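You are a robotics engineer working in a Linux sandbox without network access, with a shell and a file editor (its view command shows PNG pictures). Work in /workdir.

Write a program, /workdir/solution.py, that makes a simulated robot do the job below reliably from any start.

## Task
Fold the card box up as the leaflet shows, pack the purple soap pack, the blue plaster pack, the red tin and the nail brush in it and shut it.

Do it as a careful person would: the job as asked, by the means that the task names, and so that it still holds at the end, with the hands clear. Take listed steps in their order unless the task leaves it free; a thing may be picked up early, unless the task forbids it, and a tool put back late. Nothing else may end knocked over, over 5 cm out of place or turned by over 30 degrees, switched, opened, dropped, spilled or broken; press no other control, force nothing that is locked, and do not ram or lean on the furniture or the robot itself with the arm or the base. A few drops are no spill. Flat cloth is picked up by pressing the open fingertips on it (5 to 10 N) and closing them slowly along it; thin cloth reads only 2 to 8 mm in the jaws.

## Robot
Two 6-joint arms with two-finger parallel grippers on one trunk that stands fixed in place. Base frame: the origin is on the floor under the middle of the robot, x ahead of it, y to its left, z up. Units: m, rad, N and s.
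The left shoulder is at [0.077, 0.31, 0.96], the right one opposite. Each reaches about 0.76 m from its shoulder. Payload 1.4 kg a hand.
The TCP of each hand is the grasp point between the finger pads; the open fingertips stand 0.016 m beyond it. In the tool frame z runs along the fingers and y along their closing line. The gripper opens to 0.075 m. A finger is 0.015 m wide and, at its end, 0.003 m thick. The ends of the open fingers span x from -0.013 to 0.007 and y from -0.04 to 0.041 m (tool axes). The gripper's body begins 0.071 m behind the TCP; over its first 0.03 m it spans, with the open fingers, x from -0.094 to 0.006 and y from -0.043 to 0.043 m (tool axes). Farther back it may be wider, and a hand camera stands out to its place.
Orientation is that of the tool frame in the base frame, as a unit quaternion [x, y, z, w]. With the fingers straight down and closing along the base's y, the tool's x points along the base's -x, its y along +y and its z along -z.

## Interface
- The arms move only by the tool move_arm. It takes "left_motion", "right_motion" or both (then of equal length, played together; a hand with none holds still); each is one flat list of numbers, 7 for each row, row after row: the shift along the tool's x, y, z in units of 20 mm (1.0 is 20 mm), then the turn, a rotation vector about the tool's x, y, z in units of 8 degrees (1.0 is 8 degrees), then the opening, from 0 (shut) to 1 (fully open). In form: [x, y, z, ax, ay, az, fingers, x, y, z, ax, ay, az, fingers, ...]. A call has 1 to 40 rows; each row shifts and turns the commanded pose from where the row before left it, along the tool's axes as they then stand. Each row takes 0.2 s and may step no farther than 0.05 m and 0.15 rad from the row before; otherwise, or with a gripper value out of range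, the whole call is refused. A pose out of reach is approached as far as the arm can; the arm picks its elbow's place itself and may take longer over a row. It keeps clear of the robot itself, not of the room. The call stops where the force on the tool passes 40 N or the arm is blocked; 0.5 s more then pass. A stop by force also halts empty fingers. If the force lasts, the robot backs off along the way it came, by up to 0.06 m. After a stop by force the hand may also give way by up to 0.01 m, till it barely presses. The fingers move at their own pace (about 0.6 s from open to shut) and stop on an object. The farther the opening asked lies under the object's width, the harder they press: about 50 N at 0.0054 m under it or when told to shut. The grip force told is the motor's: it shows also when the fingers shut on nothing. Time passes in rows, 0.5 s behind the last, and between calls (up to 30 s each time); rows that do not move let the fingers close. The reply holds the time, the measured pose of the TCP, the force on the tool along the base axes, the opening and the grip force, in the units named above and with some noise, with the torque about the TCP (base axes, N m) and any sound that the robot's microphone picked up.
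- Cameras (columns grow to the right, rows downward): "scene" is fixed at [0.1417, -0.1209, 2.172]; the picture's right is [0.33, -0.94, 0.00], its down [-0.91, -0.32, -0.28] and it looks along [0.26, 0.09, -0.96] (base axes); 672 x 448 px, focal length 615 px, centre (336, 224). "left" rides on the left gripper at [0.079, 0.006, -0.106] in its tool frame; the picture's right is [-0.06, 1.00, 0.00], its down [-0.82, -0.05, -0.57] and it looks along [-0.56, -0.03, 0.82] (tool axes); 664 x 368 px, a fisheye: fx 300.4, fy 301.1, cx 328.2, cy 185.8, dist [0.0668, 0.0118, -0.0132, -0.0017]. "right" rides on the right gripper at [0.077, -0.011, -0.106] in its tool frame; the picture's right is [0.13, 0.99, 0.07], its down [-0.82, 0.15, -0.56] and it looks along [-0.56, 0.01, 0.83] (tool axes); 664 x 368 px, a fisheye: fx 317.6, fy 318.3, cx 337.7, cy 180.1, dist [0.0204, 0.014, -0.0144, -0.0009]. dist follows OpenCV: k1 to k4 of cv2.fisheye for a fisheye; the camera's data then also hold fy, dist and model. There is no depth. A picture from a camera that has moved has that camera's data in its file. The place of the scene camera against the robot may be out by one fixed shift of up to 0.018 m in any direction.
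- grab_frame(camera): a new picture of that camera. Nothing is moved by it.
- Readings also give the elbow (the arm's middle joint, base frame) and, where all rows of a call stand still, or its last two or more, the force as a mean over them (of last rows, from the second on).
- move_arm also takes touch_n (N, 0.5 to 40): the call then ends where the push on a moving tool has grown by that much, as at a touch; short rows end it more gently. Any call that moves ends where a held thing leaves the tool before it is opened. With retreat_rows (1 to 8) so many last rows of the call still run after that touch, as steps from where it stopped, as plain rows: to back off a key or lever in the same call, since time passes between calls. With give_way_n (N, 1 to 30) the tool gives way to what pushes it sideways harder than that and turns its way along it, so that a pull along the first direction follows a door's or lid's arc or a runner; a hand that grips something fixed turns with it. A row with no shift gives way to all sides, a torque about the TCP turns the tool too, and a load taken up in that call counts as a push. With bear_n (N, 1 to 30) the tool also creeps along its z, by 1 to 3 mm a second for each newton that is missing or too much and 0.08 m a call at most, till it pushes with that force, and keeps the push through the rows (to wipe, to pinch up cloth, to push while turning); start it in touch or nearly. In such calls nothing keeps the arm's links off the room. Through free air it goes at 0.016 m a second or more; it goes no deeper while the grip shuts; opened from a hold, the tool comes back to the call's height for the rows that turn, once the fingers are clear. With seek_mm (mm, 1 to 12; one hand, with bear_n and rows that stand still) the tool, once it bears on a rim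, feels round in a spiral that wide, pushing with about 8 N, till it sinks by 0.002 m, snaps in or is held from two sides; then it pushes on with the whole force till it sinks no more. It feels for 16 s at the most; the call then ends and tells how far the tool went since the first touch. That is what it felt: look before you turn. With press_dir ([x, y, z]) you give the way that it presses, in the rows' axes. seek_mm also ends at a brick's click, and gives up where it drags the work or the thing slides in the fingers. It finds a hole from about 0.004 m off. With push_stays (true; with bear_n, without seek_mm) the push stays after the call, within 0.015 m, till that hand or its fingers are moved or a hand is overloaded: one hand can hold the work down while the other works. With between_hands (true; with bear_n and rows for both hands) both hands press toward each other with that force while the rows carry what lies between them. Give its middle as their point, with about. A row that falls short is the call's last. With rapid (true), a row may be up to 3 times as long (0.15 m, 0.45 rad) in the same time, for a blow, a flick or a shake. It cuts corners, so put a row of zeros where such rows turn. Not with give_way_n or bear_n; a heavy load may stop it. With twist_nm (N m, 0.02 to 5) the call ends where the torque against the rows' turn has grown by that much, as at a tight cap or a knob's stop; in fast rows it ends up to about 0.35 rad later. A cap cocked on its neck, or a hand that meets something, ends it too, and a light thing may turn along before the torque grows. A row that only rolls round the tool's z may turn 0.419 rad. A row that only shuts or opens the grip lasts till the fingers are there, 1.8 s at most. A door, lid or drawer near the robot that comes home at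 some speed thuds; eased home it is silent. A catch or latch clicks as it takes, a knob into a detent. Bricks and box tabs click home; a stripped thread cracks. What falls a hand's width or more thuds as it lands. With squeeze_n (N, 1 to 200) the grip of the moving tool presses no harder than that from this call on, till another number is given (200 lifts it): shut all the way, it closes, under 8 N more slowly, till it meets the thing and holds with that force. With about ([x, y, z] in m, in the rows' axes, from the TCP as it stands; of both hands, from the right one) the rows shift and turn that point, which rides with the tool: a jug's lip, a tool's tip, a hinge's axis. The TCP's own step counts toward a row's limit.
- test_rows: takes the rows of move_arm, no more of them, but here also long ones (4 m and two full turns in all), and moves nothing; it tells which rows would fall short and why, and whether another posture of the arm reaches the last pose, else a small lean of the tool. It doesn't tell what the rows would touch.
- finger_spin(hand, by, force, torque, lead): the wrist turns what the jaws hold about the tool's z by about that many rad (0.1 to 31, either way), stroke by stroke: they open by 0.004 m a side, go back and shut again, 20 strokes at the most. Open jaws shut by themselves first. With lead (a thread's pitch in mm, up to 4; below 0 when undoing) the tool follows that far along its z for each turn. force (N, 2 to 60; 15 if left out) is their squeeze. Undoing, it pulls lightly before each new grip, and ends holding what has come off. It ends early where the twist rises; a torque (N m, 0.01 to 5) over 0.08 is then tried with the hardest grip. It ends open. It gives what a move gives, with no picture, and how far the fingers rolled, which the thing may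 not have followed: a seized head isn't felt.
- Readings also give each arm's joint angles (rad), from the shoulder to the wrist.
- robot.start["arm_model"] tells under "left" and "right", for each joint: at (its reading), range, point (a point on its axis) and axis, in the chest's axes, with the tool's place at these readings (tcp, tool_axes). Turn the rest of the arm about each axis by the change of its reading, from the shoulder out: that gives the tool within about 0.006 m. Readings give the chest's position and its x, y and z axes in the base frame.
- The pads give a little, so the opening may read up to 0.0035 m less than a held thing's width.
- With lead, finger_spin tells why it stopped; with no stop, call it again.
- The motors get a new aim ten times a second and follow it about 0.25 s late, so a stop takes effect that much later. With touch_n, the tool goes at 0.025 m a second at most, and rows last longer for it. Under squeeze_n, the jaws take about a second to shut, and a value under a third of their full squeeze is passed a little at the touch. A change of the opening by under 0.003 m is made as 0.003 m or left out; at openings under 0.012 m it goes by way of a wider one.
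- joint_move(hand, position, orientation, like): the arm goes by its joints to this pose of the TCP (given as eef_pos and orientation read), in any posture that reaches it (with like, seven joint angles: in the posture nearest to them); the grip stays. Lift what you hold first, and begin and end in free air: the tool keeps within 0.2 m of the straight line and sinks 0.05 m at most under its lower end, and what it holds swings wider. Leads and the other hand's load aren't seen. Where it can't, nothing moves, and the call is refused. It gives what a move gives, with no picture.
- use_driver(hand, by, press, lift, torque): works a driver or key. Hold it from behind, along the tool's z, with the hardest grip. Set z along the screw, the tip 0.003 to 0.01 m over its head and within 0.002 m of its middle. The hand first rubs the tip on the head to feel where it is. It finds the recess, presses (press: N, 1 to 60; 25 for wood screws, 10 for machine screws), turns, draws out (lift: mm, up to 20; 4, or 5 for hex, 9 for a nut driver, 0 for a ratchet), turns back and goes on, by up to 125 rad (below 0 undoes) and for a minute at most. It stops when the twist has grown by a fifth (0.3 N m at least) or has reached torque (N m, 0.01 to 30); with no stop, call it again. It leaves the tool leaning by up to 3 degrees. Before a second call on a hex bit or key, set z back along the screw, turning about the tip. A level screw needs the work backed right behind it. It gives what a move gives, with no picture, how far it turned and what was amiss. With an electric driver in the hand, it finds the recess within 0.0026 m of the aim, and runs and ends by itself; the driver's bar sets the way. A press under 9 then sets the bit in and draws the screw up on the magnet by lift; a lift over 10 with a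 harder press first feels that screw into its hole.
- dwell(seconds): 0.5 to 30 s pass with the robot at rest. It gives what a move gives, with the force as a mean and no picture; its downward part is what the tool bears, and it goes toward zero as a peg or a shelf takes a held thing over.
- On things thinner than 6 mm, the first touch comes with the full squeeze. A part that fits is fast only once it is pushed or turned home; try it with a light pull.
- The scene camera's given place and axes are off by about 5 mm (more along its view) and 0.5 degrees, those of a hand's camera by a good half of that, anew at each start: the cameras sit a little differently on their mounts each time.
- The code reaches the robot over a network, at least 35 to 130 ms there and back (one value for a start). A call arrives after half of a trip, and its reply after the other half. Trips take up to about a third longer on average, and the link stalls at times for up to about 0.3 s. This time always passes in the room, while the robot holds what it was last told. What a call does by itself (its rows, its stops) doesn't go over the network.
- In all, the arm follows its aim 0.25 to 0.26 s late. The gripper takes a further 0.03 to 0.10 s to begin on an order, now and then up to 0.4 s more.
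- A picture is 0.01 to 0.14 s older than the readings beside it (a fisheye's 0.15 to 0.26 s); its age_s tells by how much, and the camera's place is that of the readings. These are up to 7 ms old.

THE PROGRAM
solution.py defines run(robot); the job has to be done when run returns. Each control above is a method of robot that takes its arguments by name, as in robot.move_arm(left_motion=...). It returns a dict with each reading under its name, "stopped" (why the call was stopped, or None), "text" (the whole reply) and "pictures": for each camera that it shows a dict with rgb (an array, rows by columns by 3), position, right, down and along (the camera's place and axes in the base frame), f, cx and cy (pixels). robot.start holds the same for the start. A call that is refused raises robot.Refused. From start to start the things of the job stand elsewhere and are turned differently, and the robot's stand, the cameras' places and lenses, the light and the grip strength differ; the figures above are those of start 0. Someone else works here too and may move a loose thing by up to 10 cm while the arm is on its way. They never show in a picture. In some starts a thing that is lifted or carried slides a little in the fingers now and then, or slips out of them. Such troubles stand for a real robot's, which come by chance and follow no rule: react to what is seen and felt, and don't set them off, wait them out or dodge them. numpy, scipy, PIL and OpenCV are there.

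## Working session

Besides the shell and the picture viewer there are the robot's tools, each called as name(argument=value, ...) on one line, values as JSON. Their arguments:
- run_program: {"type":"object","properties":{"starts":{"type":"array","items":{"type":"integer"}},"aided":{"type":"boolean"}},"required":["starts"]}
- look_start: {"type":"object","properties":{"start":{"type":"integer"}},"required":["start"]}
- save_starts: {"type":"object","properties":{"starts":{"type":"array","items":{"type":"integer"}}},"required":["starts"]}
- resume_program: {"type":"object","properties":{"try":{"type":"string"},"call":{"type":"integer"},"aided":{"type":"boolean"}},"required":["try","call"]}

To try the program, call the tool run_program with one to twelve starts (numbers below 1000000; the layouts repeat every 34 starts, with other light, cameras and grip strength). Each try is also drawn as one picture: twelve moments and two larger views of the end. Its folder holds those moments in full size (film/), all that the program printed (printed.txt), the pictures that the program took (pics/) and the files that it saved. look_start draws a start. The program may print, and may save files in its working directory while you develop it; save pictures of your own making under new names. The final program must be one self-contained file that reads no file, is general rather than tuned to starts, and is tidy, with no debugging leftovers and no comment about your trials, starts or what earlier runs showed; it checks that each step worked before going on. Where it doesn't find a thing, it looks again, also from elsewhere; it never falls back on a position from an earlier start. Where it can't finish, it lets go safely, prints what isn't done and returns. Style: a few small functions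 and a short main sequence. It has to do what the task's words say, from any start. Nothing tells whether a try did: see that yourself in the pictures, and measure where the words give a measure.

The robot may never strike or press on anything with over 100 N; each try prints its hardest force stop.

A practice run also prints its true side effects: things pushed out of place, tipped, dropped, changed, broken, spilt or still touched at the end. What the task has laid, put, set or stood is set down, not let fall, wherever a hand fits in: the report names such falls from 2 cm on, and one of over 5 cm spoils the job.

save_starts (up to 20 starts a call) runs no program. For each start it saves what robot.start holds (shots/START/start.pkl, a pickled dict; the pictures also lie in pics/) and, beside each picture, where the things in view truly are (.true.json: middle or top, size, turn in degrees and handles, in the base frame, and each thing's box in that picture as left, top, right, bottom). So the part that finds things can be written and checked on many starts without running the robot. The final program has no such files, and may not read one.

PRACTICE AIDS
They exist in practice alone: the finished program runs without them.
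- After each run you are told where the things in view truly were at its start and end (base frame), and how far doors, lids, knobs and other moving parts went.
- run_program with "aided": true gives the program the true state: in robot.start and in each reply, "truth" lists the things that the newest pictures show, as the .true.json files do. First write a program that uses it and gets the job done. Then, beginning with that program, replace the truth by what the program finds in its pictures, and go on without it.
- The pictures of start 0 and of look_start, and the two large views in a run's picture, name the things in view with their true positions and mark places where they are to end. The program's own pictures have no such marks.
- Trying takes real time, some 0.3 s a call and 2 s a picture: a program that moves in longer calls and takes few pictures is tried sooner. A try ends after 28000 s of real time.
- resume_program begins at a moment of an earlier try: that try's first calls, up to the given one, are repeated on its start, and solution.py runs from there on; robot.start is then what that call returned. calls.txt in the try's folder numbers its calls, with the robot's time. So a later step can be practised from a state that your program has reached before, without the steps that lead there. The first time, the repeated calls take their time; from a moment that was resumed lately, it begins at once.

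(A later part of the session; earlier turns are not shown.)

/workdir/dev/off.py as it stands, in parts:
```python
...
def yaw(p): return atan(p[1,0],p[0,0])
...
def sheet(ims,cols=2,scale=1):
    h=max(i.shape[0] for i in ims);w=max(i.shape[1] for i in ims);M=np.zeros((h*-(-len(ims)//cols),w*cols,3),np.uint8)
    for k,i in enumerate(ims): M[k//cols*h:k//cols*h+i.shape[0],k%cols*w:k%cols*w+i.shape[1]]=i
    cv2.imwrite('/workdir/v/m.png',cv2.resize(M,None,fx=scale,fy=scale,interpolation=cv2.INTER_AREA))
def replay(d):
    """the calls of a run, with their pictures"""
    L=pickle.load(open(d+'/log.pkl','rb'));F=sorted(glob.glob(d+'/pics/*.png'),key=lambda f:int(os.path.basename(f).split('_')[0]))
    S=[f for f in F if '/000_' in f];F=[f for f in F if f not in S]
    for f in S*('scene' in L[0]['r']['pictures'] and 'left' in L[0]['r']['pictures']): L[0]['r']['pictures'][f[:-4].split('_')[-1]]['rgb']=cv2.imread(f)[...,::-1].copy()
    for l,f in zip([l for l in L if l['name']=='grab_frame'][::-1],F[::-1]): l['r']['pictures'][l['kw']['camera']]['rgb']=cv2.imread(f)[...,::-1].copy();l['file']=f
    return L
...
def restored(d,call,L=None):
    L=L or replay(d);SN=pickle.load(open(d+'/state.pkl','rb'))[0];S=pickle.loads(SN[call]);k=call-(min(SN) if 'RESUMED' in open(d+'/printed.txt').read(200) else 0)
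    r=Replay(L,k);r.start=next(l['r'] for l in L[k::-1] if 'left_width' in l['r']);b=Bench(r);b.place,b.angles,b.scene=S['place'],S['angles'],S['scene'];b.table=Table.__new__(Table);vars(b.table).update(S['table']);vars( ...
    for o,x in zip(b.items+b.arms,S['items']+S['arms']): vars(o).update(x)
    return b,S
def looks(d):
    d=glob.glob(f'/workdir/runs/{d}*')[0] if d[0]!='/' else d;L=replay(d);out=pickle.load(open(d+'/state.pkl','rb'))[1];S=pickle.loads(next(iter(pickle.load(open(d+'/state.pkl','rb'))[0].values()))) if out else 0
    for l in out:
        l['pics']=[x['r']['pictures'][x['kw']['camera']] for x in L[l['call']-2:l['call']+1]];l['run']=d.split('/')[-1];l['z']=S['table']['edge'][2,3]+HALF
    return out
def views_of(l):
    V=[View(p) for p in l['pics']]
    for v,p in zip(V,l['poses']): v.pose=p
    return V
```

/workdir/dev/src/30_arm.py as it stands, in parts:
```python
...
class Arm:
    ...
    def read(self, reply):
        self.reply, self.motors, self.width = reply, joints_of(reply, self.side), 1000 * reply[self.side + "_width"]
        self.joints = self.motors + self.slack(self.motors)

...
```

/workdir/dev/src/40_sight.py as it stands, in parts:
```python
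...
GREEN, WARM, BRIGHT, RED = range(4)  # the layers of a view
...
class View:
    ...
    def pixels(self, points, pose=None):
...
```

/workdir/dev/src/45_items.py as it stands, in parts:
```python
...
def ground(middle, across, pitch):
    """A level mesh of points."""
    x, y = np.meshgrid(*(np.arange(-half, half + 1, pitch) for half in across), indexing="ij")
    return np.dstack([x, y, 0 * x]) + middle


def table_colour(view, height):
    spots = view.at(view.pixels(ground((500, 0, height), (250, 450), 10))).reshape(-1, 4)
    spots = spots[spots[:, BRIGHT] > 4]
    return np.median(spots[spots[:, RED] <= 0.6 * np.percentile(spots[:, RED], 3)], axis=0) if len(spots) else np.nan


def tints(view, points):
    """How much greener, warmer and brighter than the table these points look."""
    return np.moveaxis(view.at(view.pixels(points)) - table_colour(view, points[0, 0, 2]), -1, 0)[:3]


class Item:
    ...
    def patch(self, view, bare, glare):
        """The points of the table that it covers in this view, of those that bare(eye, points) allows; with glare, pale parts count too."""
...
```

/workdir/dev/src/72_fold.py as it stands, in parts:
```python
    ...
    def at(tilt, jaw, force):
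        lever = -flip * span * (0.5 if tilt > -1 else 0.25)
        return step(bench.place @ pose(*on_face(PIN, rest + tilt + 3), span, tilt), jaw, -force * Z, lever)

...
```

```bash
cd /workdir/dev && cat off.py; cat /tmp/fi3.py; grep -n "soap" ../runs/111_start434/printed.txt | head -20 | cut -c1-220
```

```text
"""offline helpers: loads src + pictures"""
import glob,json,pickle,sys,time,os
for f in sorted(glob.glob('/workdir/dev/src/[1-7]*.py')): exec(compile(open(f).read().replace('        return agreement, misses','        misses.dev = dict(panel=panel, local=local, middle=middle, normal=normal, offset=offset, trust=trust, inner=inner, points=points);return agreement, misses'),f,'exec'))
np.set_printoptions(suppress=True,precision=1,linewidth=220)
def pic(f):
    d=json.load(open(f[:-4]+'.json'));d=d.get('camera',d) if isinstance(d.get('camera'),dict) else d
    d={k:np.array(v) if isinstance(v,list) else v for k,v in d.items()};d['rgb']=cv2.imread(f)[...,::-1].copy();return d
def shot(n):
    s=pickle.load(open(f'/workdir/shots/{n}/start.pkl','rb'))
    return s,{t['name']:t for f in glob.glob(f'/workdir/shots/{n}/pics/*.true.json') for t in json.load(open(f))['things']}
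def yaw(p): return atan(p[1,0],p[0,0])
def wrap(a): return (a+180)%360-180
def draw(view,pose,frames,reach=3,k=2):
    im=cv2.resize(view.lens['rgb'][...,::-1],None,fx=k,fy=k,interpolation=cv2.INTER_CUBIC);d=view.match(pose,frames,reach)[1].dev
    for m,n,o,t,i in zip(d['middle'],d['normal'],d['offset'],d['trust'],d['inner']):
        P=lambda u:tuple(int(v) for v in np.clip((u+.5)*k,-9999,9999))
        if t>0: cv2.line(im,P(m),P(m+n*o),(255,255,255),1)
        cv2.circle(im,P(m),1,((255,0,0) if i else (0,0,255)) if t>0 else ((255,255,0) if i else (0,0,0)),-1)
    return im
def sheet(ims,cols=2,scale=1):
    h=max(i.shape[0] for i in ims);w=max(i.shape[1] for i in ims);M=np.zeros((h*-(-len(ims)//cols),w*cols,3),np.uint8)
    for k,i in enumerate(ims): M[k//cols*h:k//cols*h+i.shape[0],k%cols*w:k%cols*w+i.shape[1]]=i
    cv2.imwrite('/workdir/v/m.png',cv2.resize(M,None,fx=scale,fy=scale,interpolation=cv2.INTER_AREA))
def replay(d):
    """the calls of a run, with their pictures"""
    L=pickle.load(open(d+'/log.pkl','rb'));F=sorted(glob.glob(d+'/pics/*.png'),key=lambda f:int(os.path.basename(f).split('_')[0]))
    S=[f for f in F if '/000_' in f];F=[f for f in F if f not in S]
    for f in S*('scene' in L[0]['r']['pictures'] and 'left' in L[0]['r']['pictures']): L[0]['r']['pictures'][f[:-4].split('_')[-1]]['rgb']=cv2.imread(f)[...,::-1].copy()
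    for l,f in zip([l for l in L if l['name']=='grab_frame'][::-1],F[::-1]): l['r']['pictures'][l['kw']['camera']]['rgb']=cv2.imread(f)[...,::-1].copy();l['file']=f
    return L
def bench_of(n):
    from types import SimpleNamespace as NS
    s,T=shot(n);b=Bench(NS(start=s));t=T['card box'];b.place=shift(*1000*np.array(t['centre']))@turn(Z,t['yaw'])
    b.table=Table.__new__(Table);b.table.leaflet,b.table.edge=pickle.load(open(f'/workdir/shots/{n}/table.pkl','rb'))
    for it,nm in zip(b.items,('purple soap pack','blue plaster pack','red tin','nail brush')):
        t=T.get(nm)
        if t: it.place,it.size=shift(*1000*np.array(t['centre'][:2]),1000*t['foot_top_z'][0])@turn(Z,t['yaw']),1000*np.array(t['size'][:2])
    if n==1: b.table.edge=shift(255,0,b.table.edge[2,3])@turn(Z,-9)
    b.table.ends=pickle.load(open(f'/workdir/shots/{n}/ends.pkl','rb'))
    return b
class Replay:
    class Refused(Exception): pass
    def __init__(s,L,k=0): s.L,s.k,s.start=L,k,L[k]['r']
    def __getattr__(s,n):
        def f(**kw):
            s.k+=1;assert s.L[s.k]['name']==n,(s.k,n);return s.L[s.k]['r']
        return f
def restored(d,call,L=None):
    L=L or replay(d);SN=pickle.load(open(d+'/state.pkl','rb'))[0];S=pickle.loads(SN[call]);k=call-(min(SN) if 'RESUMED' in open(d+'/printed.txt').read(200) else 0)
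    r=Replay(L,k);r.start=next(l['r'] for l in L[k::-1] if 'left_width' in l['r']);b=Bench(r);b.place,b.angles,b.scene=S['place'],S['angles'],S['scene'];b.table=Table.__new__(Table);vars(b.table).update(S['table']);vars(b).update(S['extra'])
    for o,x in zip(b.items+b.arms,S['items']+S['arms']): vars(o).update(x)
    return b,S
def looks(d):
    d=glob.glob(f'/workdir/runs/{d}*')[0] if d[0]!='/' else d;L=replay(d);out=pickle.load(open(d+'/state.pkl','rb'))[1];S=pickle.loads(next(iter(pickle.load(open(d+'/state.pkl','rb'))[0].values()))) if out else 0
    for l in out:
        l['pics']=[x['r']['pictures'][x['kw']['camera']] for x in L[l['call']-2:l['call']+1]];l['run']=d.split('/')[-1];l['z']=S['table']['edge'][2,3]+HALF
    return out
def views_of(l):
    V=[View(p) for p in l['pics']]
    for v,p in zip(V,l['poses']): v.pose=p
    return V
exec(open('/workdir/dev/off.py').read())
IN={'soap pack':'purple soap pack','plaster pack':'blue plaster pack','tin':'red tin','nail brush':'nail brush'}
_t=Item.traced
def traced(s,v): TR.append(s.name);return _t(s,v)
Item.traced=traced;n=0
for d in sorted(glob.glob('/workdir/runs/09*')+glob.glob('/workdir/runs/1[01]*')):
    try:
        txt=open(d+'/printed.txt').read()
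        if 'RESUMED' in txt[:200]: continue
        L=replay(d);SN=pickle.load(open(d+'/state.pkl','rb'))[0]
    except Exception as e: continue
    for call in SN:
        try: b,S=restored(d,call,L)
        except Exception as e: continue
        lost=[i for i in b.items if i.place is None]
        if not lost: continue
        r=b.robot;V=[];k=r.k;TR=[];T={}
        while len(V)<(7 if d[14:17]>'100' else 5) and k+1<len(L):
            k+=1;l=L[k]
            if l['name']=='grab_frame':
                r.k=k-1;c=l['kw']['camera'];V.append(b.snap({'scene':None,'left':b.arms[0],'right':b.arms[1]}[c]));T|={t['name']:t for t in l['r'].get('truth',[])}
            elif 'left_width' in l['r']:
                for a in b.arms:a.read(l['r'])
        if len(V)<5: continue
        it=iter(V[-4:]);b.snap=lambda a:next(it);b.snap_all=lambda:V[:-4];b.travel=b.wait=b.park=lambda *a:None
        try: find_items(b,lost)
        except (StopIteration,Trouble) as e: pass
        for i in lost:
            n+=1;t=T.get(IN[i.name]);e=None if i.place is None or not t else np.round(i.place[:2,3]-1000*np.array(t['centre'][:2]))
            if e is None or length(e)>22 or i.name in TR: print(d[14:],call,i.name,e,i.name in TR,flush=True)
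print(n)
1:  find_flat #1 box=392,-119/-19 soap=319,-548,749/81 plas=297,234,749/53 tin=539,-453,748/179 nail=436,275,750/92 |l -103,360,263 e0,0,0 F0,0,0 w75.0
328:STAGE 21 pack soap t1662 #683 box=433,-72/9t31 fr=90 ri=80 in=99 ba=31 fl=58 s+=89 w+=104 e++=90 e+-=90 s-=91 w-=104 e-+=89 e--=90
334:pack the soap pack: the soap pack isn't where it was
338:STAGE 21 pack soap t1708 #708 box=435,-85/9 fr=90 ri=80 in=99 ba=33 fl=58 s+=89 w+=104 e++=90 e+-=90 s-=91 w-=104 e-+=89 e--=90
340:pack the soap pack: the soap pack isn't where it was
344:STAGE 21 pack soap t1766 #737 box=435,-85/9 fr=90 ri=80 in=99 ba=33 fl=58 s+=89 w+=104 e++=90 e+-=90 s-=91 w-=104 e-+=89 e--=90
346:pack the soap pack: the soap pack isn't where it was
350:STAGE 21 pack soap t1822 #766 box=435,-85/9 fr=90 ri=80 in=99 ba=33 fl=58 s+=89 w+=104 e++=90 e+-=90 s-=91 w-=104 e-+=89 e--=90
352:pack the soap pack: the soap pack isn't where it was
356:STAGE 21 pack soap t1878 #795 box=435,-85/9 fr=90 ri=80 in=99 ba=33 fl=58 s+=89 w+=104 e++=90 e+-=90 s-=91 w-=104 e-+=89 e--=90
358:pack the soap pack: the soap pack isn't where it was
362:STAGE 21 pack soap t1934 #824 box=435,-85/9 fr=90 ri=80 in=99 ba=33 fl=58 s+=89 w+=104 e++=90 e+-=90 s-=91 w-=104 e-+=89 e--=90
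364:pack the soap pack: the soap pack isn't where it was
368:STAGE 21 pack soap t1991 #853 box=435,-85/9 fr=90 ri=80 in=99 ba=33 fl=58 s+=89 w+=104 e++=90 e+-=90 s-=91 w-=104 e-+=89 e--=90
370:pack the soap pack: the soap pack isn't where it was
374:STAGE 21 pack soap t2047 #882 box=435,-85/9 fr=90 ri=80 in=99 ba=33 fl=58 s+=89 w+=104 e++=90 e+-=90 s-=91 w-=104 e-+=89 e--=90
376:pack the soap pack: the soap pack isn't where it was
380:STAGE 21 pack soap t2104 #911 box=435,-85/9 fr=90 ri=80 in=99 ba=33 fl=58 s+=89 w+=104 e++=90 e+-=90 s-=91 w-=104 e-+=89 e--=90
382:pack the soap pack: the soap pack isn't where it was
386:STAGE 21 pack soap t2160 #940 box=435,-85/9 fr=90 ri=80 in=99 ba=33 fl=58 s+=89 w+=104 e++=90 e+-=90 s-=91 w-=104 e-+=89 e--=90
```

```bash
cd /workdir/dev && cat > /tmp/s434.py <<'E'
exec(open('/workdir/dev/off.py').read())
d='/workdir/runs/111_start434';L=replay(d)
b,S=restored(d,683,L)
print([(i.name,None if i.place is None else (i.place[:3,3],yaw(i.place)),i.size) for i in b.items])
ims=[]
for k in range(683,740):
    l=L[k]
    if l['name']=='grab_frame':
        print(k,l['kw'],l['file'].split('/')[-1])
E
./py /tmp/s434.py; sed -n 328,345p ../runs/111_start434/printed.txt | cut -c1-200
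```

```text
[('soap pack', (array([ 337.9, -552.9,  746.5]), np.float64(83.0)), array([69.6, 46.4])), ('plaster pack', (array([428.1, 426.4, 745.9]), np.float64(-0.02130682197481237)), array([72.5, 48.5])), ('tin', (array([ 552.6, -452. ,  746.5]), np.float64(90.0)), array([49. , 47.9])), ('nail brush', (array([308.8, 435.3, 746.7]), np.float64(0.02020250323127618)), array([86.5, 37.7]))]
683 {'camera': 'scene'} 722_scene.png
686 {'camera': 'right'} 725_right.png
687 {'camera': 'left'} 726_left.png
688 {'camera': 'scene'} 727_scene.png
694 {'camera': 'left'} 733_left.png
695 {'camera': 'right'} 734_right.png
696 {'camera': 'scene'} 735_scene.png
699 {'camera': 'right'} 738_right.png
700 {'camera': 'left'} 739_left.png
701 {'camera': 'scene'} 740_scene.png
706 {'camera': 'left'} 745_left.png
707 {'camera': 'right'} 746_right.png
708 {'camera': 'scene'} 747_scene.png
709 {'camera': 'scene'} 748_scene.png
710 {'camera': 'left'} 749_left.png
711 {'camera': 'right'} 750_right.png
714 {'camera': 'left'} 753_left.png
717 {'camera': 'left'} 756_left.png
721 {'camera': 'right'} 760_right.png
724 {'camera': 'right'} 763_right.png
728 {'camera': 'right'} 767_right.png
729 {'camera': 'left'} 768_left.png
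730 {'camera': 'scene'} 769_scene.png
735 {'camera': 'left'} 774_left.png
736 {'camera': 'right'} 775_right.png
737 {'camera': 'scene'} 776_scene.png
738 {'camera': 'scene'} 777_scene.png
739 {'camera': 'left'} 778_left.png
STAGE 21 pack soap t1662 #683 box=433,-72/9t31 fr=90 ri=80 in=99 ba=31 fl=58 s+=89 w+=104 e++=90 e+-=90 s-=91 w-=104 e-+=89 e--=90
 look #688  moved 1,4/0 z747.2 err 0,-10/0.1  1s
  press #689 box=435,-85/9 ba=33 |r -1,-3,12 e-1,-3,-1 F0,1,1 w1.4
  press #690  |r -1,-3,2 e-1,-3,0 F0,1,-2 w1.4
 look #696  moved 0,-5/-0 z748.2 err 0,-3/-0.3  1s
 look #701  moved 0,-1/-0 z748.0 err 0,-4/-0.4  1s
pack the soap pack: the soap pack isn't where it was
  withdraw #702  |r -175,-405,95 e0,0,0 F0,0,0 w75.0
  withdraw #703  |r -170,-385,176 e-2,-1,-1 F0,0,1 w75.0
 look #708  moved -1,0/0 z748.4 fr~90 ri~82 in~97 ba~32 fl~57 s+~90 w+~105 e++~88 e+-~90 s-~90 w-~107 e-+~87 e--~90 err -1,-4/-0.3  5s
STAGE 21 pack soap t1708 #708 box=435,-85/9 fr=90 ri=80 in=99 ba=33 fl=58 s+=89 w+=104 e++=90 e+-=90 s-=91 w-=104 e-+=89 e--=90
 look #730  moved 0,2/-0 z748.1 err -1,-1/-0.4  1s
pack the soap pack: the soap pack isn't where it was
  withdraw #731  |r -177,-407,96 e-2,1,-1 F0,0,0 w75.0
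  withdraw #732  |r -168,-388,177 e0,-1,-1 F0,0,0 w75.0
 look #737  moved 0,0/0 z748.3 fr~90 ri~82 in~97 ba~32 fl~57 s+~90 w+~105 e++~89 e+-~90 s-~90 w-~106 e-+~88 e--~90 err -1,-2/-0.3  5s
STAGE 21 pack soap t1766 #737 box=435,-85/9 fr=90 ri=80 in=99 ba=33 fl=58 s+=89 w+=104 e++=90 e+-=90 s-=91 w-=104 e-+=89 e--=90
 look #759  moved 0,0/-0 z748.0 err -1,-2/-0.4  1s
```

```bash
cd /workdir/dev && cat src/60_bench.py
```

```text
# ---------------------------------------------------------------- the two arms at the table

TUCKED = np.array([0.0, 0, 5, -12, 0, 0])  # hand drawn in and up
PARKED = np.array([38.0, 0, 0, 0, -20, -80])  # from there, out of the way with the camera on the table's middle
PLATE = (180, np.inf, 895)  # front and top of what the arms stand on
TRUNK = (-30, 0, 0)
SPAN = 620  # how far out to the sides the arms may go
STANCES = np.array(sorted(product((5, 20, 35, 50, 60), (-40, -20, 0, 20, 40), range(-105, 106, 35)),  # lean, sway and roll of a pinning hand
                          key=lambda stance: length(np.divide(stance, (20, 20, 100)))))
CLEAR, AMPLE = 5.0, 14.0  # mm of room (or thirds of a degree to a joint's end) that do, and that are plenty
FIRM = 12  # N with which a hand pins the blank
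Plan = namedtuple("Plan", "score arm option way pin")


class Bench:
    """The arms, and what is known of the blank and the table."""

    def __init__(self, robot):
        self.robot, self.arms = robot, [Arm(robot, side) for side in SIDE]
        self.arms[0].other, self.arms[1].other = self.arms[::-1]
        self.place, self.angles = shift(420, -60, 740), dict(FLAT)
        self.table, self.scene, self.items, self.views = None, None, [Item(name) for name in KINDS], []
        self.setbacks, self.dice = 0, np.random.default_rng(0)

    def snap(self, arm):
        """A view from this arm's hand, or with None from the scene camera."""
        camera = arm.side if arm else "scene"
        view = View(self.robot.grab_frame(camera=camera)["pictures"][camera])
        if arm:
            view.joints, view.mount = arm.joints, inverse(link_frames(arm.side, arm.motors)[-1]) @ view.pose
            view.pose = arm.camera(view)
        elif self.scene is not None:
            view.pose = self.scene
        return view

    def snap_all(self):
        return [self.snap(owner) for owner in (None, *self.arms)]

    def look(self, arm, *changed):
        """Find the blank's place, as this hand has it, and its angles; those of the changed creases may be far from what is expected."""
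        self.wait(0.5)
        self.views = [self.snap(owner) for owner in (arm, arm.other, None)]
        fixed, place = LOCKED if self.latched else {}, shift(z=HALF + (self.table.edge - self.place)[2, 3]) @ self.place
        self.place, self.angles = track(self.views, place, self.angles | fixed, changed, fixed)

    def frames(self, state=None, place=np.eye(4)):
        return panel_frames(place, self.angles | (state or {}))

    def bare(self, eye, points):
        """Whether these points of the table show from there, with neither the card nor the leaflet in the way."""
        return np.isinf(first_hit(eye, points, stacked(self.place, self.angles), 2)).all(0) & (self.table.distance(np.linspace(points, eye, 40)).min(0) > 15)

    @contextmanager
    def held(self, state):
        """For as long as a hand holds the blank in this state."""
        angles, self.angles = self.angles, self.angles | state
        try:
            yield
        finally:
            self.angles = angles

    def wait(self, seconds):
        self.arms[0].note(self.robot.dwell(seconds=seconds))

    @property
    def latched(self):
        return any(arm.clicks for arm in self.arms)

    def whims(self, count):
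        """Chance additions to so many costs, once a step has gone wrong repeatedly, so that it is tried in other ways."""
        return np.clip(self.setbacks - 1, 0, 3) * self.dice.normal(size=count)

    def lid_arm(self):
        return max(self.arms, key=lambda arm: SIDE[arm.side] * self.place[1, 1])

    def home(self):
        """Where most steps are easy: in the middle, with the lid turned a little toward the robot."""
        side = SIDE[self.lid_arm().side]
        return shift(420, -60 * side, self.place[2, 3]) @ turn(Z, 90 - 80 * side)

    def room(self, arm, joints, place, state=None, fingers=True, avoid=None):
        """The least room round the arm in these postures: to the table, the robot, the card and the other arm in the postures to avoid."""
        count = len(RADIUS) - 3 * (not fingers)
        balls, radius = arm.balls(joints)[..., :count, :], RADIUS[:count]
        raised = {k: f for k, f in self.frames(state).items() if carry(f, OUTLINE[k])[:, 2].max() > 6}
        gaps = [card_distance(carry(inverse(place), balls), raised), self.table.distance(balls), SPAN - abs(balls[..., 1]),
                balls[..., 2] - place[2, 3] + 30 * (np.arange(count) >= len(RADIUS) - 3), length(np.maximum(balls - PLATE, 0)),
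                length((balls - shoulder(arm.side))[..., :2]) - 70 + np.maximum(balls[..., 2] - 1060, 200 * (BULK[:count, 0] == 1)),
                length((balls - shoulder(arm.other.side))[..., :2]) - 130, length((balls - TRUNK)[..., :2]) - 80]
        return np.minimum((np.min(gaps, axis=0) - radius).min(-1), np.inf if avoid is None else arm.apart(joints, avoid, count))

    def rate(self, arm, ways, states, place, **checks):
        """The room that each way (poses in the blank's frame, one for each state of the card, further ones for the first) leaves this arm."""
        joints, margin = arm.solve(place @ ways)
        score = np.minimum(3 * margin.min(-1), AMPLE)
        for k, state in zip(range(ways.shape[1]), states + states[:1] * ways.shape[1]):
            ok = score > 0
            if ok.any():
                score[ok] = np.minimum(score[ok], self.room(arm, joints[ok, k], place, state, **checks))
        return score

    def over(self, tips, back=0):
        """These poses at one spot, raised clear of the card there and drawn back."""
        card, spot = card_points(self.frames()), np.reshape(tips, (-1, 4, 4))[0, :3, 3]
        return shift(z=card[length((card - spot)[:, :2]) < 25, 2].max(initial=50) + 30 - spot[2]) @ tips @ shift(z=-back)

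    def find_pin(self, arm, spots, states, place, avoid=None, late=False, back=0):
        """The room and the pose for a hand that holds the blank at one of these spots: points to press on, or lists of poses; the first are best.
        If late, it comes when the arm to avoid is in its first posture already."""
        best = 0, None
        for spot in spots:
            if fingers := np.ndim(spot) == 1:
                spot = inverse(place) @ arm.stance(carry(place, (*spot, HALF)[:3]), *STANCES.T)
            tips = np.array(spot)[:, None]
            if self.table.margin((place @ spot[0])[:3, 3]) > 12:
                joints = arm.solve(place @ spot)[0]
                aimed = joints - fingers * FIRM * arm.levers(joints)[..., 2] / STIFFNESS
                gaps = np.minimum((length(np.maximum(arm.balls(aimed) - PLATE, 0)) - RADIUS).min(-1) + 15,
                                  np.inf if avoid is None else arm.apart(aimed, avoid) + 4)
                score = np.min([self.rate(arm, np.repeat(tips, len(states), 1), states, place, fingers=fingers, avoid=avoid),
                                self.rate(arm, self.over(tips, back), [{}], place, avoid=avoid[0] if late else None), gaps], axis=0)
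                k = np.argmax(score - np.linspace(0, 2, len(score)))
                if score[k] > best[0] + 1:
                    best = score[k], spot[k]
                if best[0] > AMPLE - 2:
                    break
        return best

    def choose(self, options, way, states, cost, arms=None, may_slide=True, on=(), spots=(), **pinning):
        """The best plan for a stroke, with the points "on" over the table and the other hand holding one of the spots, if any.
        Where nothing suits, the blank is first slid elsewhere."""
        options, arms = list(options), arms or self.arms
        ways, costs = np.array([way(*option) for option in options]), [cost(*option) for option in options] + self.whims(len(options))

        def best(place):
            score = np.array([self.rate(arm, ways, states, place, fingers=False) for arm in arms])
            footing = self.table.margin(place[:3, 3]) - 30 if may_slide else AMPLE
            score = np.minimum(score, self.table.margin(carry(place, np.reshape(on, (-1, 3)))).min(initial=footing))
            order = np.argsort(costs - score + 10 * np.maximum(CLEAR - score, 0), axis=None)[:6 if spots else 1]
            plan = Plan(0, *[None] * 4)
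            for a, k in zip(*np.unravel_index(order, score.shape)):
                arm, room, pin = arms[a], score[a, k], None
                if spots and room > plan.score + 2:
                    room, pin = self.find_pin(arm.other, spots, states, place, arm.solve(place @ ways[k])[0], **pinning)
                if min(room, score[a, k]) > plan.score + 2:
                    plan = Plan(min(room, score[a, k]), arm, options[k], ways[k], pin)
            return plan

        for least in (CLEAR, 1):
            if may_slide and best(self.place).score < least:
                slide(self, self.better_place(lambda place: best(place).score))
        plan = best(self.place)
        if not plan.score:
            raise Trouble("no hand gets there")
        return plan

    def better_place(self, score):
        """A place that the blank can be slid to, near home, with a good score."""
        dx, dy, yaw = np.array(list(product(range(-100, 101, 20), range(-180, 181, 30), range(-56, 57, 8)))).T
        places, card = shift(dx, dy) @ self.home() @ turn(Z, yaw), card_points(self.frames())[::3]
        remote = sum(weight * length(carry(places, card) - carry(at, card)).mean(-1) for weight, at in ((2, self.home()), (1, self.place)))
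        remote, best = remote + 20 * self.whims(len(places)), (0, None)
        for tried, place in enumerate(place for place in places[np.argsort(remote)] if self.table.takes(card, between(self.place, place))):
            best = max(best, (score(place), place), key=lambda pair: pair[0])
            if best[0] > max(AMPLE - 2 - tried / 20, CLEAR):
                break
        if best[1] is None:
            raise Trouble("no place on the table suits")
        return best[1]

    def route(self, arm, end, jaw):
        """Postures on a way through free air: with the hand drawn in as far as that takes, or swung round under the other arm.
        If the best of these ways is tighter than its ends, its corners are moved about till it isn't."""
        start, other, frames = arm.goal, arm.other.joints, self.frames()

        def path(corners, stride):
            stops = [start, *corners, end]
            return np.concatenate([np.linspace(a, b, int(abs(b - a).max() / stride) + 2)[1:] for a, b in zip(stops, stops[1:])])

        def rated(corners):
            joints = path(corners, 2)
            tips = carry(inverse(self.place) @ arm.tip(joints), np.outer((0.5, -0.5), jaw * Y))
            room = np.min([self.room(arm, joints, self.place, avoid=other), *card_distance(tips, frames).T, *tips[..., 2].T - TALL], axis=0)
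            return max(min(25, room[0], room[-1]) - room.min(), 0), corners

        tucks = [[j + tuck * (TUCKED - j) * (0, 1, 1, 1, 1, 0) for j in (start, end)] for tuck in (0, 0.2, 0.4, 0.7, 1)]
        swings = [[np.r_[(start[0] + end[0]) / 2, j[1:]]] * 2 for j in (start, end)]
        best = min(map(rated, tucks + swings), key=lambda way: way[0] // 3)
        for change in self.dice.normal(0, 6, (200, 2, 6)):
            if best[0] > 4 and arm.solve(arm.tip(best[1] + change))[1].min() > 0:
                best = min(best, rated(best[1] + change), key=lambda way: way[0] + (way is not best))
        return path(best[1], 5)

    def travel(self, arm, tip, jaw):
        if arm.adrift:
            arm.restart(arm.reply)
        arm.move(*(step(pose, jaw) for pose in arm.tip(self.route(arm, arm.solve(tip)[0], jaw))), pace=45)
        if arm.adrift:
            with suppress(self.robot.Refused):
                arm.regain()

    def park(self, *arms):
        for arm in arms or self.arms:
            rest = TUCKED + PARKED * SIDE[arm.side]
            if arm.adrift or abs(arm.goal - rest).max() > 8:
                self.travel(arm, arm.tip(rest), arm.jaw)

    def approach(self, arm, tip, jaw):
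        """Bring a hand to this pose over the blank, and see from there that the blank is still in its place."""
        place = self.place
        self.travel(arm, place @ tip, jaw)
        self.look(arm)
        if length(((self.place - place) @ tip)[:3, 3]) > 22:
            raise Trouble("the box has moved")
        if arm.joints[2] < -15:
            self.place = trimmed(self.views[0], self.place, self.angles)

    def press(self, arm, pin, force=-FIRM * Z, back=0):
        """Bring the shut fingers down to this pose on the blank, from that far back, and press with this force."""
        if pin is None:
            raise Trouble("no hand gets there")
        self.approach(arm, self.over(pin, back), 2)
        tip = self.place @ pin
        arm.move(step(shift(z=12) @ tip, 2), pace=15)
        arm.move(step(tip, 2), step(tip, 2, self.place[:3, :3] @ force), pace=6)

    def take(self, arm, tip, jaw):
        arm.move(step(tip, jaw), pace=12)
        arm.move(step(tip, 0), pace=8, squeeze_n=200)
        arm.grip(0)
        if arm.width < 1:
            raise Trouble("the jaws missed the card")

    def clamp(self, arm, pin):
        self.approach(arm, self.over(pin), 40)
        self.take(arm, self.place @ pin, 40)

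    def begin(self, plan, jaw, hold=None):
        """Set the holding hand, if any, and bring the working hand to the last pose of its way, which is where it starts from."""
        if plan.pin is None:
            self.park(plan.arm.other)
        else:
            self.park(plan.arm)
            (hold or self.press)(plan.arm.other, plan.pin)
            self.angles["tilt"] = int(plan.pin[1, 3] > CREASE["back"][1, 3] and self.angles["back"] > 15)
        self.approach(plan.arm, plan.way[-1], jaw)

    def end(self, plan, *changed):
        """Take both hands away and see what has come of a stroke."""
        self.park(plan.arm)
        if plan.pin is not None:
            plan.arm.other.lift()
        self.park()
        self.look(plan.arm, *changed)

    def withdraw(self):
        """Let go and take both hands away, from wherever they are; a hand that pins the blank goes last."""
        low = sorted((arm for arm in self.arms if arm.pose[2, 3] < self.place[2, 3] + 250), key=lambda arm: length(arm.load))
        for arm in (arm for arm in low * 2 if arm in low):
            with suppress(Trouble, self.robot.Refused):
                arm.move(step(arm.pose, min(arm.jaw, arm.width)), step(arm.pose, min(arm.width + 20, JAW)), pace=8)
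                arm.move(*(step(shift(z=20) @ arm.target @ shift(z=-back), JAW) for back in (10, 65)), pace=12, squeeze_n=200)
                low.remove(arm)
        for arm in self.arms * 2:
            with suppress(Trouble, self.robot.Refused):
                self.park(arm)
```

```bash
cd /workdir/dev && cat > /tmp/s434.py <<'E'
exec(open('/workdir/dev/off.py').read())
d='/workdir/runs/111_start434';L=replay(d)
b,S=restored(d,683,L)
LK=looks(d);l=[x for x in LK if x['call']==701][0];V=views_of(l)
b2,_=restored(d,708,L);b.place,b.angles=b2.place,b2.angles
it=b.items[0];v=V[0]
print('table',table_colour(v,it.place[2,3]),[table_colour(w,it.place[2,3]) for w in V[1:]])
np.set_printoptions(precision=2)
print('table',table_colour(v,it.place[2,3]))
pts=ground(it.place[:3,3],(120,120),1);g,w,br=tints(v,pts)
print([ (round(float(c[105,122]),2)) for c in (g,w,br)])
own=it.test(g,w,br);print(own.sum(),[len(it.patch(v,b.bare,gl)) for gl in (False,True)])
sheet([v.lens['rgb'][...,::-1],cv2.cvtColor(np.uint8(own*255),cv2.COLOR_GRAY2BGR)],2,1.3)
E
./py /tmp/s434.py
```

```text
table nan [array([  0.4,  -0.1,   4.7, -23. ], dtype=float32), array([  0.4,  -0.1,   4.8, -25.1], dtype=float32)]
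table nan
[nan, nan, nan]
0 [0, 0]
```

View /workdir/v/m.png

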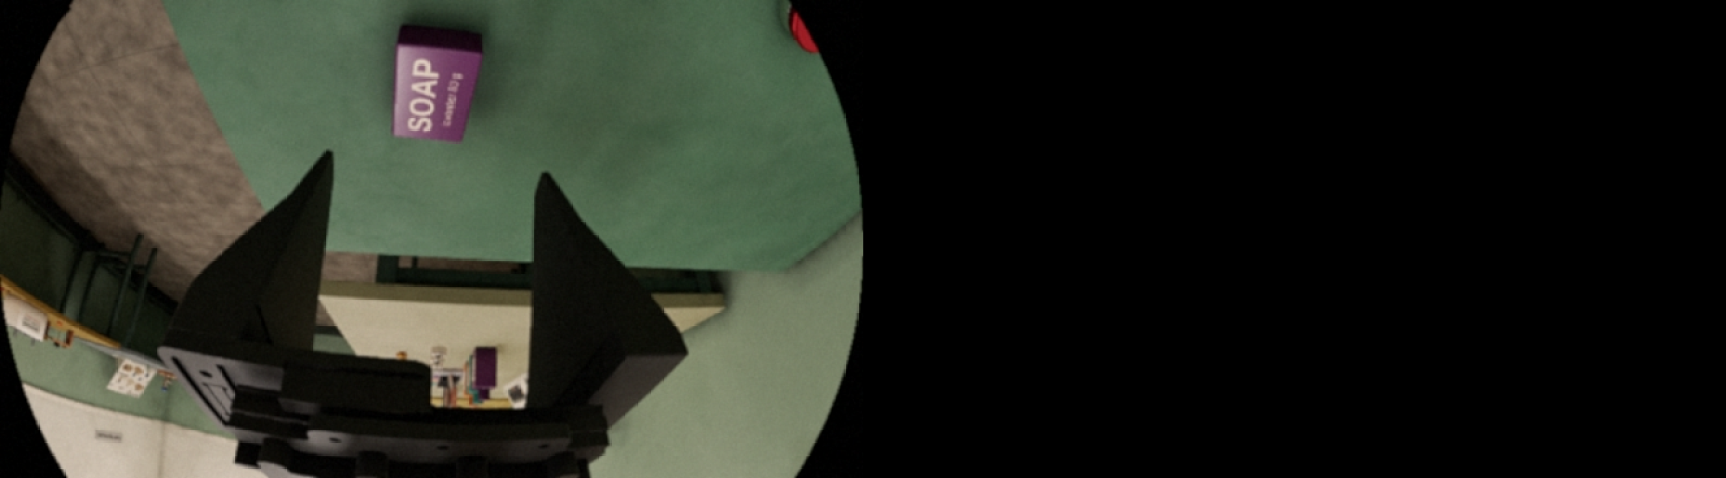

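```bash
cd /workdir/dev && cat > /tmp/tc.py <<'E'
exec(open('/workdir/dev/off.py').read())
np.set_printoptions(precision=2)
def tc(view,height,half):
    spots = view.at(view.pixels(ground((500, 0, height), (250, half), 10))).reshape(-1, 4)
    spots = spots[spots[:, BRIGHT] > 4]
    if not len(spots): return np.full(4,np.nan),0
    s=spots[spots[:, RED] <= 0.6 * np.percentile(spots[:, RED], 3)]
    return (np.median(s, axis=0) if len(s) else np.full(4,np.nan)),len(s)
D=[];bad=[]
for d in sorted(glob.glob('/workdir/runs/11[01]*')+glob.glob('/workdir/runs/10[1-3]*')):
    try: LK=looks(d)
    except Exception as e: continue
    for l in LK[::1]:
        try: V=views_of(l)
        except Exception: continue
        for k,v in enumerate(V):
            (a,n),(b,m)=tc(v,l['z'],450),tc(v,l['z'],700)
            e=np.abs(a-b)[:3];D.append(e)
            if not (e[:2].max()<0.05 and e[2]<0.15) or m<100: bad.append((d[14:],l['call'],k,a,n,b,m))
D=np.array(D);print(len(D),np.nanpercentile(D,[50,95,99.5],axis=0))
for x in bad[:40]: print(*x)
print(len(bad))
E
timeout 560 ./py /tmp/tc.py
```

```text
2640 [[0.01 0.   0.01]
 [0.03 0.01 0.07]
 [0.08 0.04 0.13]]
110_start428 275 0 [  0.42  -0.04   4.92 -27.42] 676 [  0.44   0.05   4.92 -22.21] 1762
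110_start428 282 1 [  0.4   -0.02   4.87 -24.66] 352 [  0.42   0.04   4.87 -21.64] 1033
110_start428 614 1 [  0.44  -0.02   4.82 -22.05] 201 [  0.45   0.13   4.83 -19.91] 1281
110_start428 624 1 [  0.43  -0.03   4.84 -22.36] 189 [  0.45   0.13   4.85 -20.22] 1271
110_start429 200 0 [  0.43   0.07   4.98 -23.37] 703 [  0.37   0.06   5.04 -21.92] 1359
110_start429 389 1 [  0.46   0.06   4.89 -23.99] 2111 [  0.41   0.06   4.92 -23.15] 2978
110_start429 403 1 [  0.46   0.06   4.93 -24.61] 2200 [  0.41   0.05   4.95 -23.85] 3076
110_start429 444 0 [  0.5    0.08   4.88 -24.49] 1150 [  0.43   0.07   4.97 -23.44] 1934
110_start429 523 1 [  0.47   0.06   4.92 -24.75] 2298 [  0.41   0.06   4.95 -24.52] 3254
110_start429 530 0 [  0.49   0.08   4.83 -20.93] 1382 [  0.36   0.05   4.94 -20.62] 1928
110_start429 555 1 [  0.47   0.06   4.91 -24.21] 2331 [  0.41   0.05   4.94 -23.65] 3212
110_start429 578 0 [  0.47   0.06   4.83 -22.64] 2383 [  0.41   0.06   4.86 -22.14] 3266
110_start429 614 1 [  0.46   0.06   4.87 -23.88] 2354 [  0.4    0.05   4.93 -23.77] 3439
110_start429 658 0 [  0.42   0.14   5.07 -20.51] 119 [  0.36   0.13   5.15 -18.83] 1085
110_start431 445 0 [  0.46  -0.     4.67 -21.85] 34 [  0.46  -0.     4.67 -21.85] 34
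110_start431 625 1 [  0.62   0.01   4.64 -27.47] 193 [  0.62   0.1    4.6  -21.34] 489
110_start431 636 1 [  0.61   0.01   4.76 -30.18] 150 [  0.61   0.15   4.66 -22.01] 446
110_start432 489 1 [  0.56   0.16   4.69 -18.66] 86 [ 0.47  0.28  4.83 -9.92] 174
110_start432 621 0 [  0.56   0.04   5.21 -41.73] 442 [  0.57   0.05   4.95 -32.64] 1171
110_start432 752 1 [  0.6    0.05   5.16 -42.78] 497 [  0.58   0.05   4.99 -33.23] 1135
110_start442 325 1 [  0.45   0.13   4.98 -21.32] 692 [  0.47   0.2    5.05 -21.65] 1175
110_start442 423 0 [  0.43   0.11   4.88 -19.12] 1004 [  0.38   0.09   4.92 -18.84] 1435
111_start434 449 0 [  0.4   -0.1    4.66 -23.  ] 1106 [  0.33  -0.09   4.85 -23.31] 2121
111_start434 456 1 [  0.38  -0.09   4.68 -22.07] 950 [  0.3   -0.08   4.74 -21.99] 1235
111_start434 601 0 [  0.61   0.02   4.38 -17.28] 62 [ 0.36  0.14  4.49 -9.29] 278
111_start434 608 0 [  0.31  -0.09   4.63 -19.42] 1487 [  0.3   -0.09   4.83 -19.57] 2124
111_start434 619 0 [  0.33  -0.09   4.65 -20.77] 1404 [  0.32  -0.09   4.84 -21.14] 2011
111_start434 701 0 [nan nan nan nan] 0 [  0.53   0.02   4.69 -24.61] 940
111_start434 730 0 [nan nan nan nan] 0 [  0.53   0.01   4.7  -25.1 ] 941
111_start434 759 0 [nan nan nan nan] 0 [  0.53   0.01   4.66 -24.25] 945
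111_start434 788 0 [nan nan nan nan] 0 [  0.53   0.01   4.62 -23.01] 942
111_start434 817 0 [nan nan nan nan] 0 [  0.53   0.01   4.65 -23.85] 945
111_start434 846 0 [nan nan nan nan] 0 [  0.53   0.01   4.7  -25.02] 943
111_start434 875 0 [nan nan nan nan] 0 [  0.53   0.01   4.64 -23.74] 949
111_start434 904 0 [nan nan nan nan] 0 [  0.54   0.01   4.62 -23.05] 948
111_start434 933 0 [nan nan nan nan] 0 [  0.53   0.01   4.64 -23.74] 947
111_start434 962 0 [nan nan nan nan] 0 [  0.53   0.01   4.73 -25.69] 949
111_start437 275 0 [  0.58   0.13   4.78 -23.3 ] 1897 [  0.52   0.13   4.81 -22.57] 2808
111_start437 280 1 [  0.6    0.14   4.78 -23.86] 1824 [  0.52   0.13   4.83 -23.23] 2739
111_start437 300 1 [  0.61   0.14   4.76 -23.54] 1887 [  0.55   0.13   4.81 -23.08] 2736
68
```

```bash
cd /workdir/dev && cat src/40_sight.py
```

```text
# ---------------------------------------------------------------- pictures

GREEN, WARM, BRIGHT, RED = range(4)  # the layers of a view


def edge_marks(gap=8):
    """Points along all panels' outlines, with the panel's number and the direction that leads off it."""
    marks = []
    for number, outline in enumerate(OUTLINE.values()):
        for a, b in zip(outline, np.roll(outline, 1, axis=0)):
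            out, count = unit(np.cross(b - a, Z)), int(length(b - a) / gap)
            out *= np.sign(out @ (a - outline.mean(0)))
            marks += [(number, a + (b - a) * (k + 0.5) / count, out) for k in range(count)]
    return map(np.array, zip(*marks))


MARK_PANEL, MARK_POINT, MARK_OUT = edge_marks()
SLABS = np.array([(outline.min(0) - HALF * Z, outline.max(0) + HALF * Z) for outline in OUTLINE.values()])


def each(frames, points, weight=1):
    """Every point (weight 1) or direction (weight 0) carried by its own frame."""
    return np.einsum("nij,nj->ni", frames[:, :3, :3], points) + weight * frames[:, :3, 3]


def first_hit(eye, points, frames, margin=0):
    """How far the rays from the eye through these points go till they meet each panel."""
    back = inverse(frames)
    start, rays = carry(back, eye)[:, None], unit(points - eye) @ np.swapaxes(back[:, :3, :3], 1, 2) + 1e-9
    low, high = (SLABS[:, :1] - margin - start) / rays, (SLABS[:, 1:] + margin - start) / rays
    enter, leave = np.minimum(low, high).max(-1), np.maximum(low, high).min(-1)
    return np.where((enter < leave) & (enter > 0), enter, np.inf)


class View:
    """A picture, as colour ratios that don't depend on the light, and the pose of its camera."""

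    def __init__(self, picture):
        self.lens, self.pose = picture, np.eye(4)
        self.pose[:3] = np.c_[picture["right"], picture["down"], picture["along"], 1000 * np.array(picture["position"])]
        rgb = cv2.GaussianBlur(picture["rgb"].astype(np.float32), (0, 0), 0.7)
        r, g, b = np.moveaxis(np.log(rgb + 8), -1, 0)
        self.layers = np.dstack([2 * g - r - b, r - b, g, rgb[..., 0] - rgb[..., 1]])

    def pixels(self, points, pose=None):
        x, y, z = np.moveaxis(carry(inverse(self.pose if pose is None else pose), points), -1, 0)
        lens, scale = self.lens, 1 / np.maximum(z, 1)
        if "dist" in lens:
            off = np.hypot(x, y) + 1e-9
            angle = np.minimum(np.arctan2(off, z), 1.4)
            scale = angle * np.polyval([*lens["dist"][::-1], 1], angle**2) / off
        return np.stack([lens["cx"] + lens["f"] * scale * x, lens["cy"] + lens.get("fy", lens["f"]) * scale * y], axis=-1) - 0.5

    def at(self, pixels):
        """The layers at these pixels (a table of them); not a number outside the picture."""
        if not pixels.size:
            return np.empty((*pixels.shape[:2], 4))
        return cv2.remap(self.layers, pixels.astype(np.float32), None, cv2.INTER_LINEAR, borderValue=(np.nan,) * 4)

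    def edges(self, pose, frames):
        """The card's edges in sight: panel, point on it, point in the room, the way off the edge, and whether card lies behind."""
        frame, eye = frames[MARK_PANEL], pose[:3, 3]
        out, ray = each(frame, MARK_OUT, 0), each(frame, MARK_POINT) - eye
        across = unit(np.cross(np.cross(out, frame[:, :3, 2]), ray))
        across *= np.sign((across * out).sum(-1))[:, None]
        local = MARK_POINT + np.where((across * frame[:, :3, 2]).sum(-1) > 0, HALF, frame[:, 2, 2] - HALF)[:, None] * Z
        points = each(frame, local)
        hits = first_hit(eye, points + across * (1 + 2 * length(ray) / self.lens["f"])[:, None], frames)
        hits[MARK_PANEL, np.arange(len(points))] = np.inf
        behind, inner = frames[hits.argmin(0)], np.isfinite(hits.min(0))
        apart = abs(((points - behind[:, :3, 3]) * behind[:, :3, 2]).sum(-1)) > 8
        seen = ~inner | apart & (hits.min(0) > length(ray))
        return MARK_PANEL[seen], local[seen], points[seen], across[seen], inner[seen]

    def match(self, pose, frames, reach):
        """Seek each edge within reach (mm). Gives how well they agree, and a function that tells the misses (pixels) of another state."""
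        panel, local, points, across, inner = self.edges(pose, frames)
        middle = self.pixels(points, pose)
        normal = self.pixels(points + across, pose) - middle
        pitch, normal = np.maximum(length(normal) * reach / 10, 0.8), unit(normal)
        line = self.at(middle[:, None] + (pitch[:, None] * np.arange(-13, 14))[..., None] * normal[:, None])
        change = np.nan_to_num(line[:, 6:] - line[:, :-6])
        to_table = np.minimum(change[..., GREEN] / 0.15, -change[..., WARM] / 0.25)
        on_card = (np.minimum(line[:, 6:], line[:, :-6])[..., RED] > 6) & (abs(change[..., WARM]) < 0.3)
        strength = np.where(inner[:, None], abs(change[..., BRIGHT]) / 0.2 * on_card, to_table)
        slope = np.nan_to_num(np.where(inner[:, None], np.diff(line[..., BRIGHT]), np.minimum(np.diff(line[..., RED]), 0))) ** 2
        spot = np.argmax(np.minimum(strength, 2) * (1 - np.linspace(-0.7, 0.7, 21) ** 2), axis=1)[:, None]
        near = spot + np.arange(6)
        weights = np.take_along_axis(slope, near, 1) + 1e-9
        offset = pitch * (np.average(near, 1, weights) - 12.5)
        trust = np.clip(2 * np.take_along_axis(strength, spot, 1)[:, 0] - 0.8, 0, 1)
        inside, outside = line[:, 7], line[:, 19]
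        amiss = np.maximum(inside[:, RED] < -5, np.where(inner, 0.3, 0.8) * (outside[:, RED] > 6) * (outside[:, WARM] > 0.5))
        agreement = (1 + amiss) * trust * np.exp(-(offset / (2.5 * pitch)) ** 2) - amiss
        use, weight = trust > 0, trust * np.where(inner, 0.4, 1)

        def misses(pose, frames):
            moved = self.pixels(each(frames[panel[use]], local[use]), pose) - middle[use]
            miss = (moved * normal[use]).sum(-1) - offset[use]
            return weight[use] * miss / np.hypot(1.5 * pitch[use], miss)

        return agreement, misses


def stacked(place, angles):
    return np.array(list(panel_frames(place, angles).values()))


def agreement(views, place, angles, reach=4):
    frames = stacked(place, angles)
    return sum(view.match(view.pose, frames, reach)[0].sum() for view in views)


def adjust(views, model, spread, reaches):
    """The values (expected within spread) for which model(values), camera poses and panel frames, best fits the views; their covariance."""
    values = np.zeros(len(spread))
    for reach in reaches:
        poses, frames = model(values * spread)
        matches = [view.match(pose, frames, reach)[1] for view, pose in zip(views, poses)]

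        def misses(values):
            poses, frames = model(values * spread)
            return np.concatenate([2 * match(pose, frames) for match, pose in zip(matches, poses)] + [values])

        fit = least_squares(misses, values, max_nfev=5)
        values = fit.x
    return values * spread, inverse(fit.jac.T @ fit.jac) * np.outer(spread, spread)


def search(probes, place, spans, steps, contrast):
    """The place, within spans of x, y and turn from this one, where the probes (a view, points inside, points outside) show most contrast."""

    def score(places):
        seen = [[view] + [view.at(view.pixels(carry(places, points))) for points in pair] for view, *pair in probes if len(pair[0])]
        return sum(np.clip(np.nan_to_num(contrast(view, a, a - b)), -0.3, 1).mean(-1) for view, a, b in seen) + np.zeros(len(places))

    spans, steps = np.array(spans, float), np.array(steps, float)
    for _ in range(3):
        dx, dy, yaw = np.array(list(product(*(np.arange(-span, span + 1e-3, gap) for span, gap in zip(spans, steps))))).T
        places = shift(dx, dy) @ place @ turn(Z, yaw)
        scores = np.concatenate([score(part) for part in np.array_split(places, len(places) // 1000 + 1)])
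        place, spans, steps = places[np.argmax(scores)], np.minimum(spans, 1.5 * steps), steps / 2
    return place


def seek_card(views, place, angles, spans, gap):
    """A rough search for the blank, folded by these angles."""
    probes = []
    for view in views:
        *_, points, across, inner = view.edges(inverse(place) @ view.pose, stacked(np.eye(4), angles))
        probes.append((view, *((points + way * gap * across)[~inner][::3] for way in (-0.7, 0.7))))
    return search(probes, place, spans, (gap, gap, 0.3 * gap), lambda view, inside, d: np.minimum(-d[..., GREEN] / 0.15, d[..., WARM] / 0.25))


def align(view, place):
    """From one view of the flat blank near this place: how many edge points agree, the camera's pose against the blank, its covariance."""
    pose, flat = inverse(place) @ view.pose, stacked(np.eye(4), {})
    values, doubt = adjust([view], lambda v: ([pose @ nudge(v[:3], v[3:])], flat), np.repeat((20.0, 4), 3), (30, 16, 8, 4, 2))
    pose = pose @ nudge(values[:3], values[3:])
    return view.match(pose, flat, 2)[0].sum(), pose, doubt


def refine(views, place, angles, doubts):
    """Fit the place and the angles in doubt to the views, of which all but the first may be a little off. Gives the agreement, too."""
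    loose = [name for name in doubts if abs(angles[name]) > 2]

    def state(v):
        return shift(*v[:3]) @ place @ turn(Z, v[3]), angles | {name: angles[name] + more for name, more in zip(loose, v[4:])}

    def model(v):
        return [view.pose @ nudge(*off) for view, off in zip(views, v[4 + len(loose):].reshape(-1, 2, 3))], stacked(*state(v))

    slips = [(0.3, 0.15)] + [(1.5, 0.15)] * (len(views) - 1)
    values, _ = adjust(views, model, np.r_[8, 8, 1, 3, [doubts[name] for name in loose], np.repeat(slips, 3)], (12, 6, 3))
    poses, frames = model(values)
    return sum(view.match(pose, frames, 3)[0].sum() for view, pose in zip(views, poses)), *state(values)


def trimmed(view, place, angles):
    """The blank's place as this view alone has it, if that fits much better: far out, an arm is off by more than its calibration tells."""
    off = adjust([view], lambda v: ([view.pose], stacked(shift(*v) @ place, angles)), np.array([6, 6, 1.5]), (24, 24, 12, 6, 3))[0]
    return max(place, shift(*off) @ place, key=lambda at: agreement([view], at, angles) + 20 * (at is place))


def guesses(name):
    """States to try when this crease is in doubt."""
    if name == "lid":
        return [{"back": back, "lid": lid} for back, lid in product(range(20, 91, 7), range(0, 92, 7))]
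    if name == "inner":
        return [{"front": front, "rim": 50, "inner": inner} for front, inner in product(range(30, 87, 7), range(0, 71, 7))]
    return [{name: angle} for angle in range(0, 117, 4)]


def track(views, place, angles, changed, fixed):
    """The blank's place and angles, from where they are expected or, if it fits better, from wherever the blank has got to."""
    doubts, fits = {name: 4 if name in changed else 1.5 for name in HINGE if name not in fixed}, []
    for state in [angles, angles | {"tilt": 1 - angles["tilt"]}] if 15 < angles["back"] < 60 else [angles]:
        for start in (place, seek_card(views, place, state, (132, 132, 54), 12)):
            if fits and length(stacked(start, state)[:, :3, 3] - stacked(*fits[-1][1:])[:, :3, 3]).max() < 10:
                break
            fit = refine(views, start, state, doubts)
            for name in filter(doubts.get, changed):
                _, at, now = fit
                best = max([{}, *guesses(name)], key=lambda guess: agreement(views, at, now | guess) - 5 * bool(guess))
                if best:
                    fit = max(fit, refine(views, at, now | best, doubts), key=lambda other: other[0] + 6 * (other is fit))
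            fits.append(fit)
    return max(fits, key=lambda fit: fit[0] + 10 * (fit is fits[0]))[1:]
```

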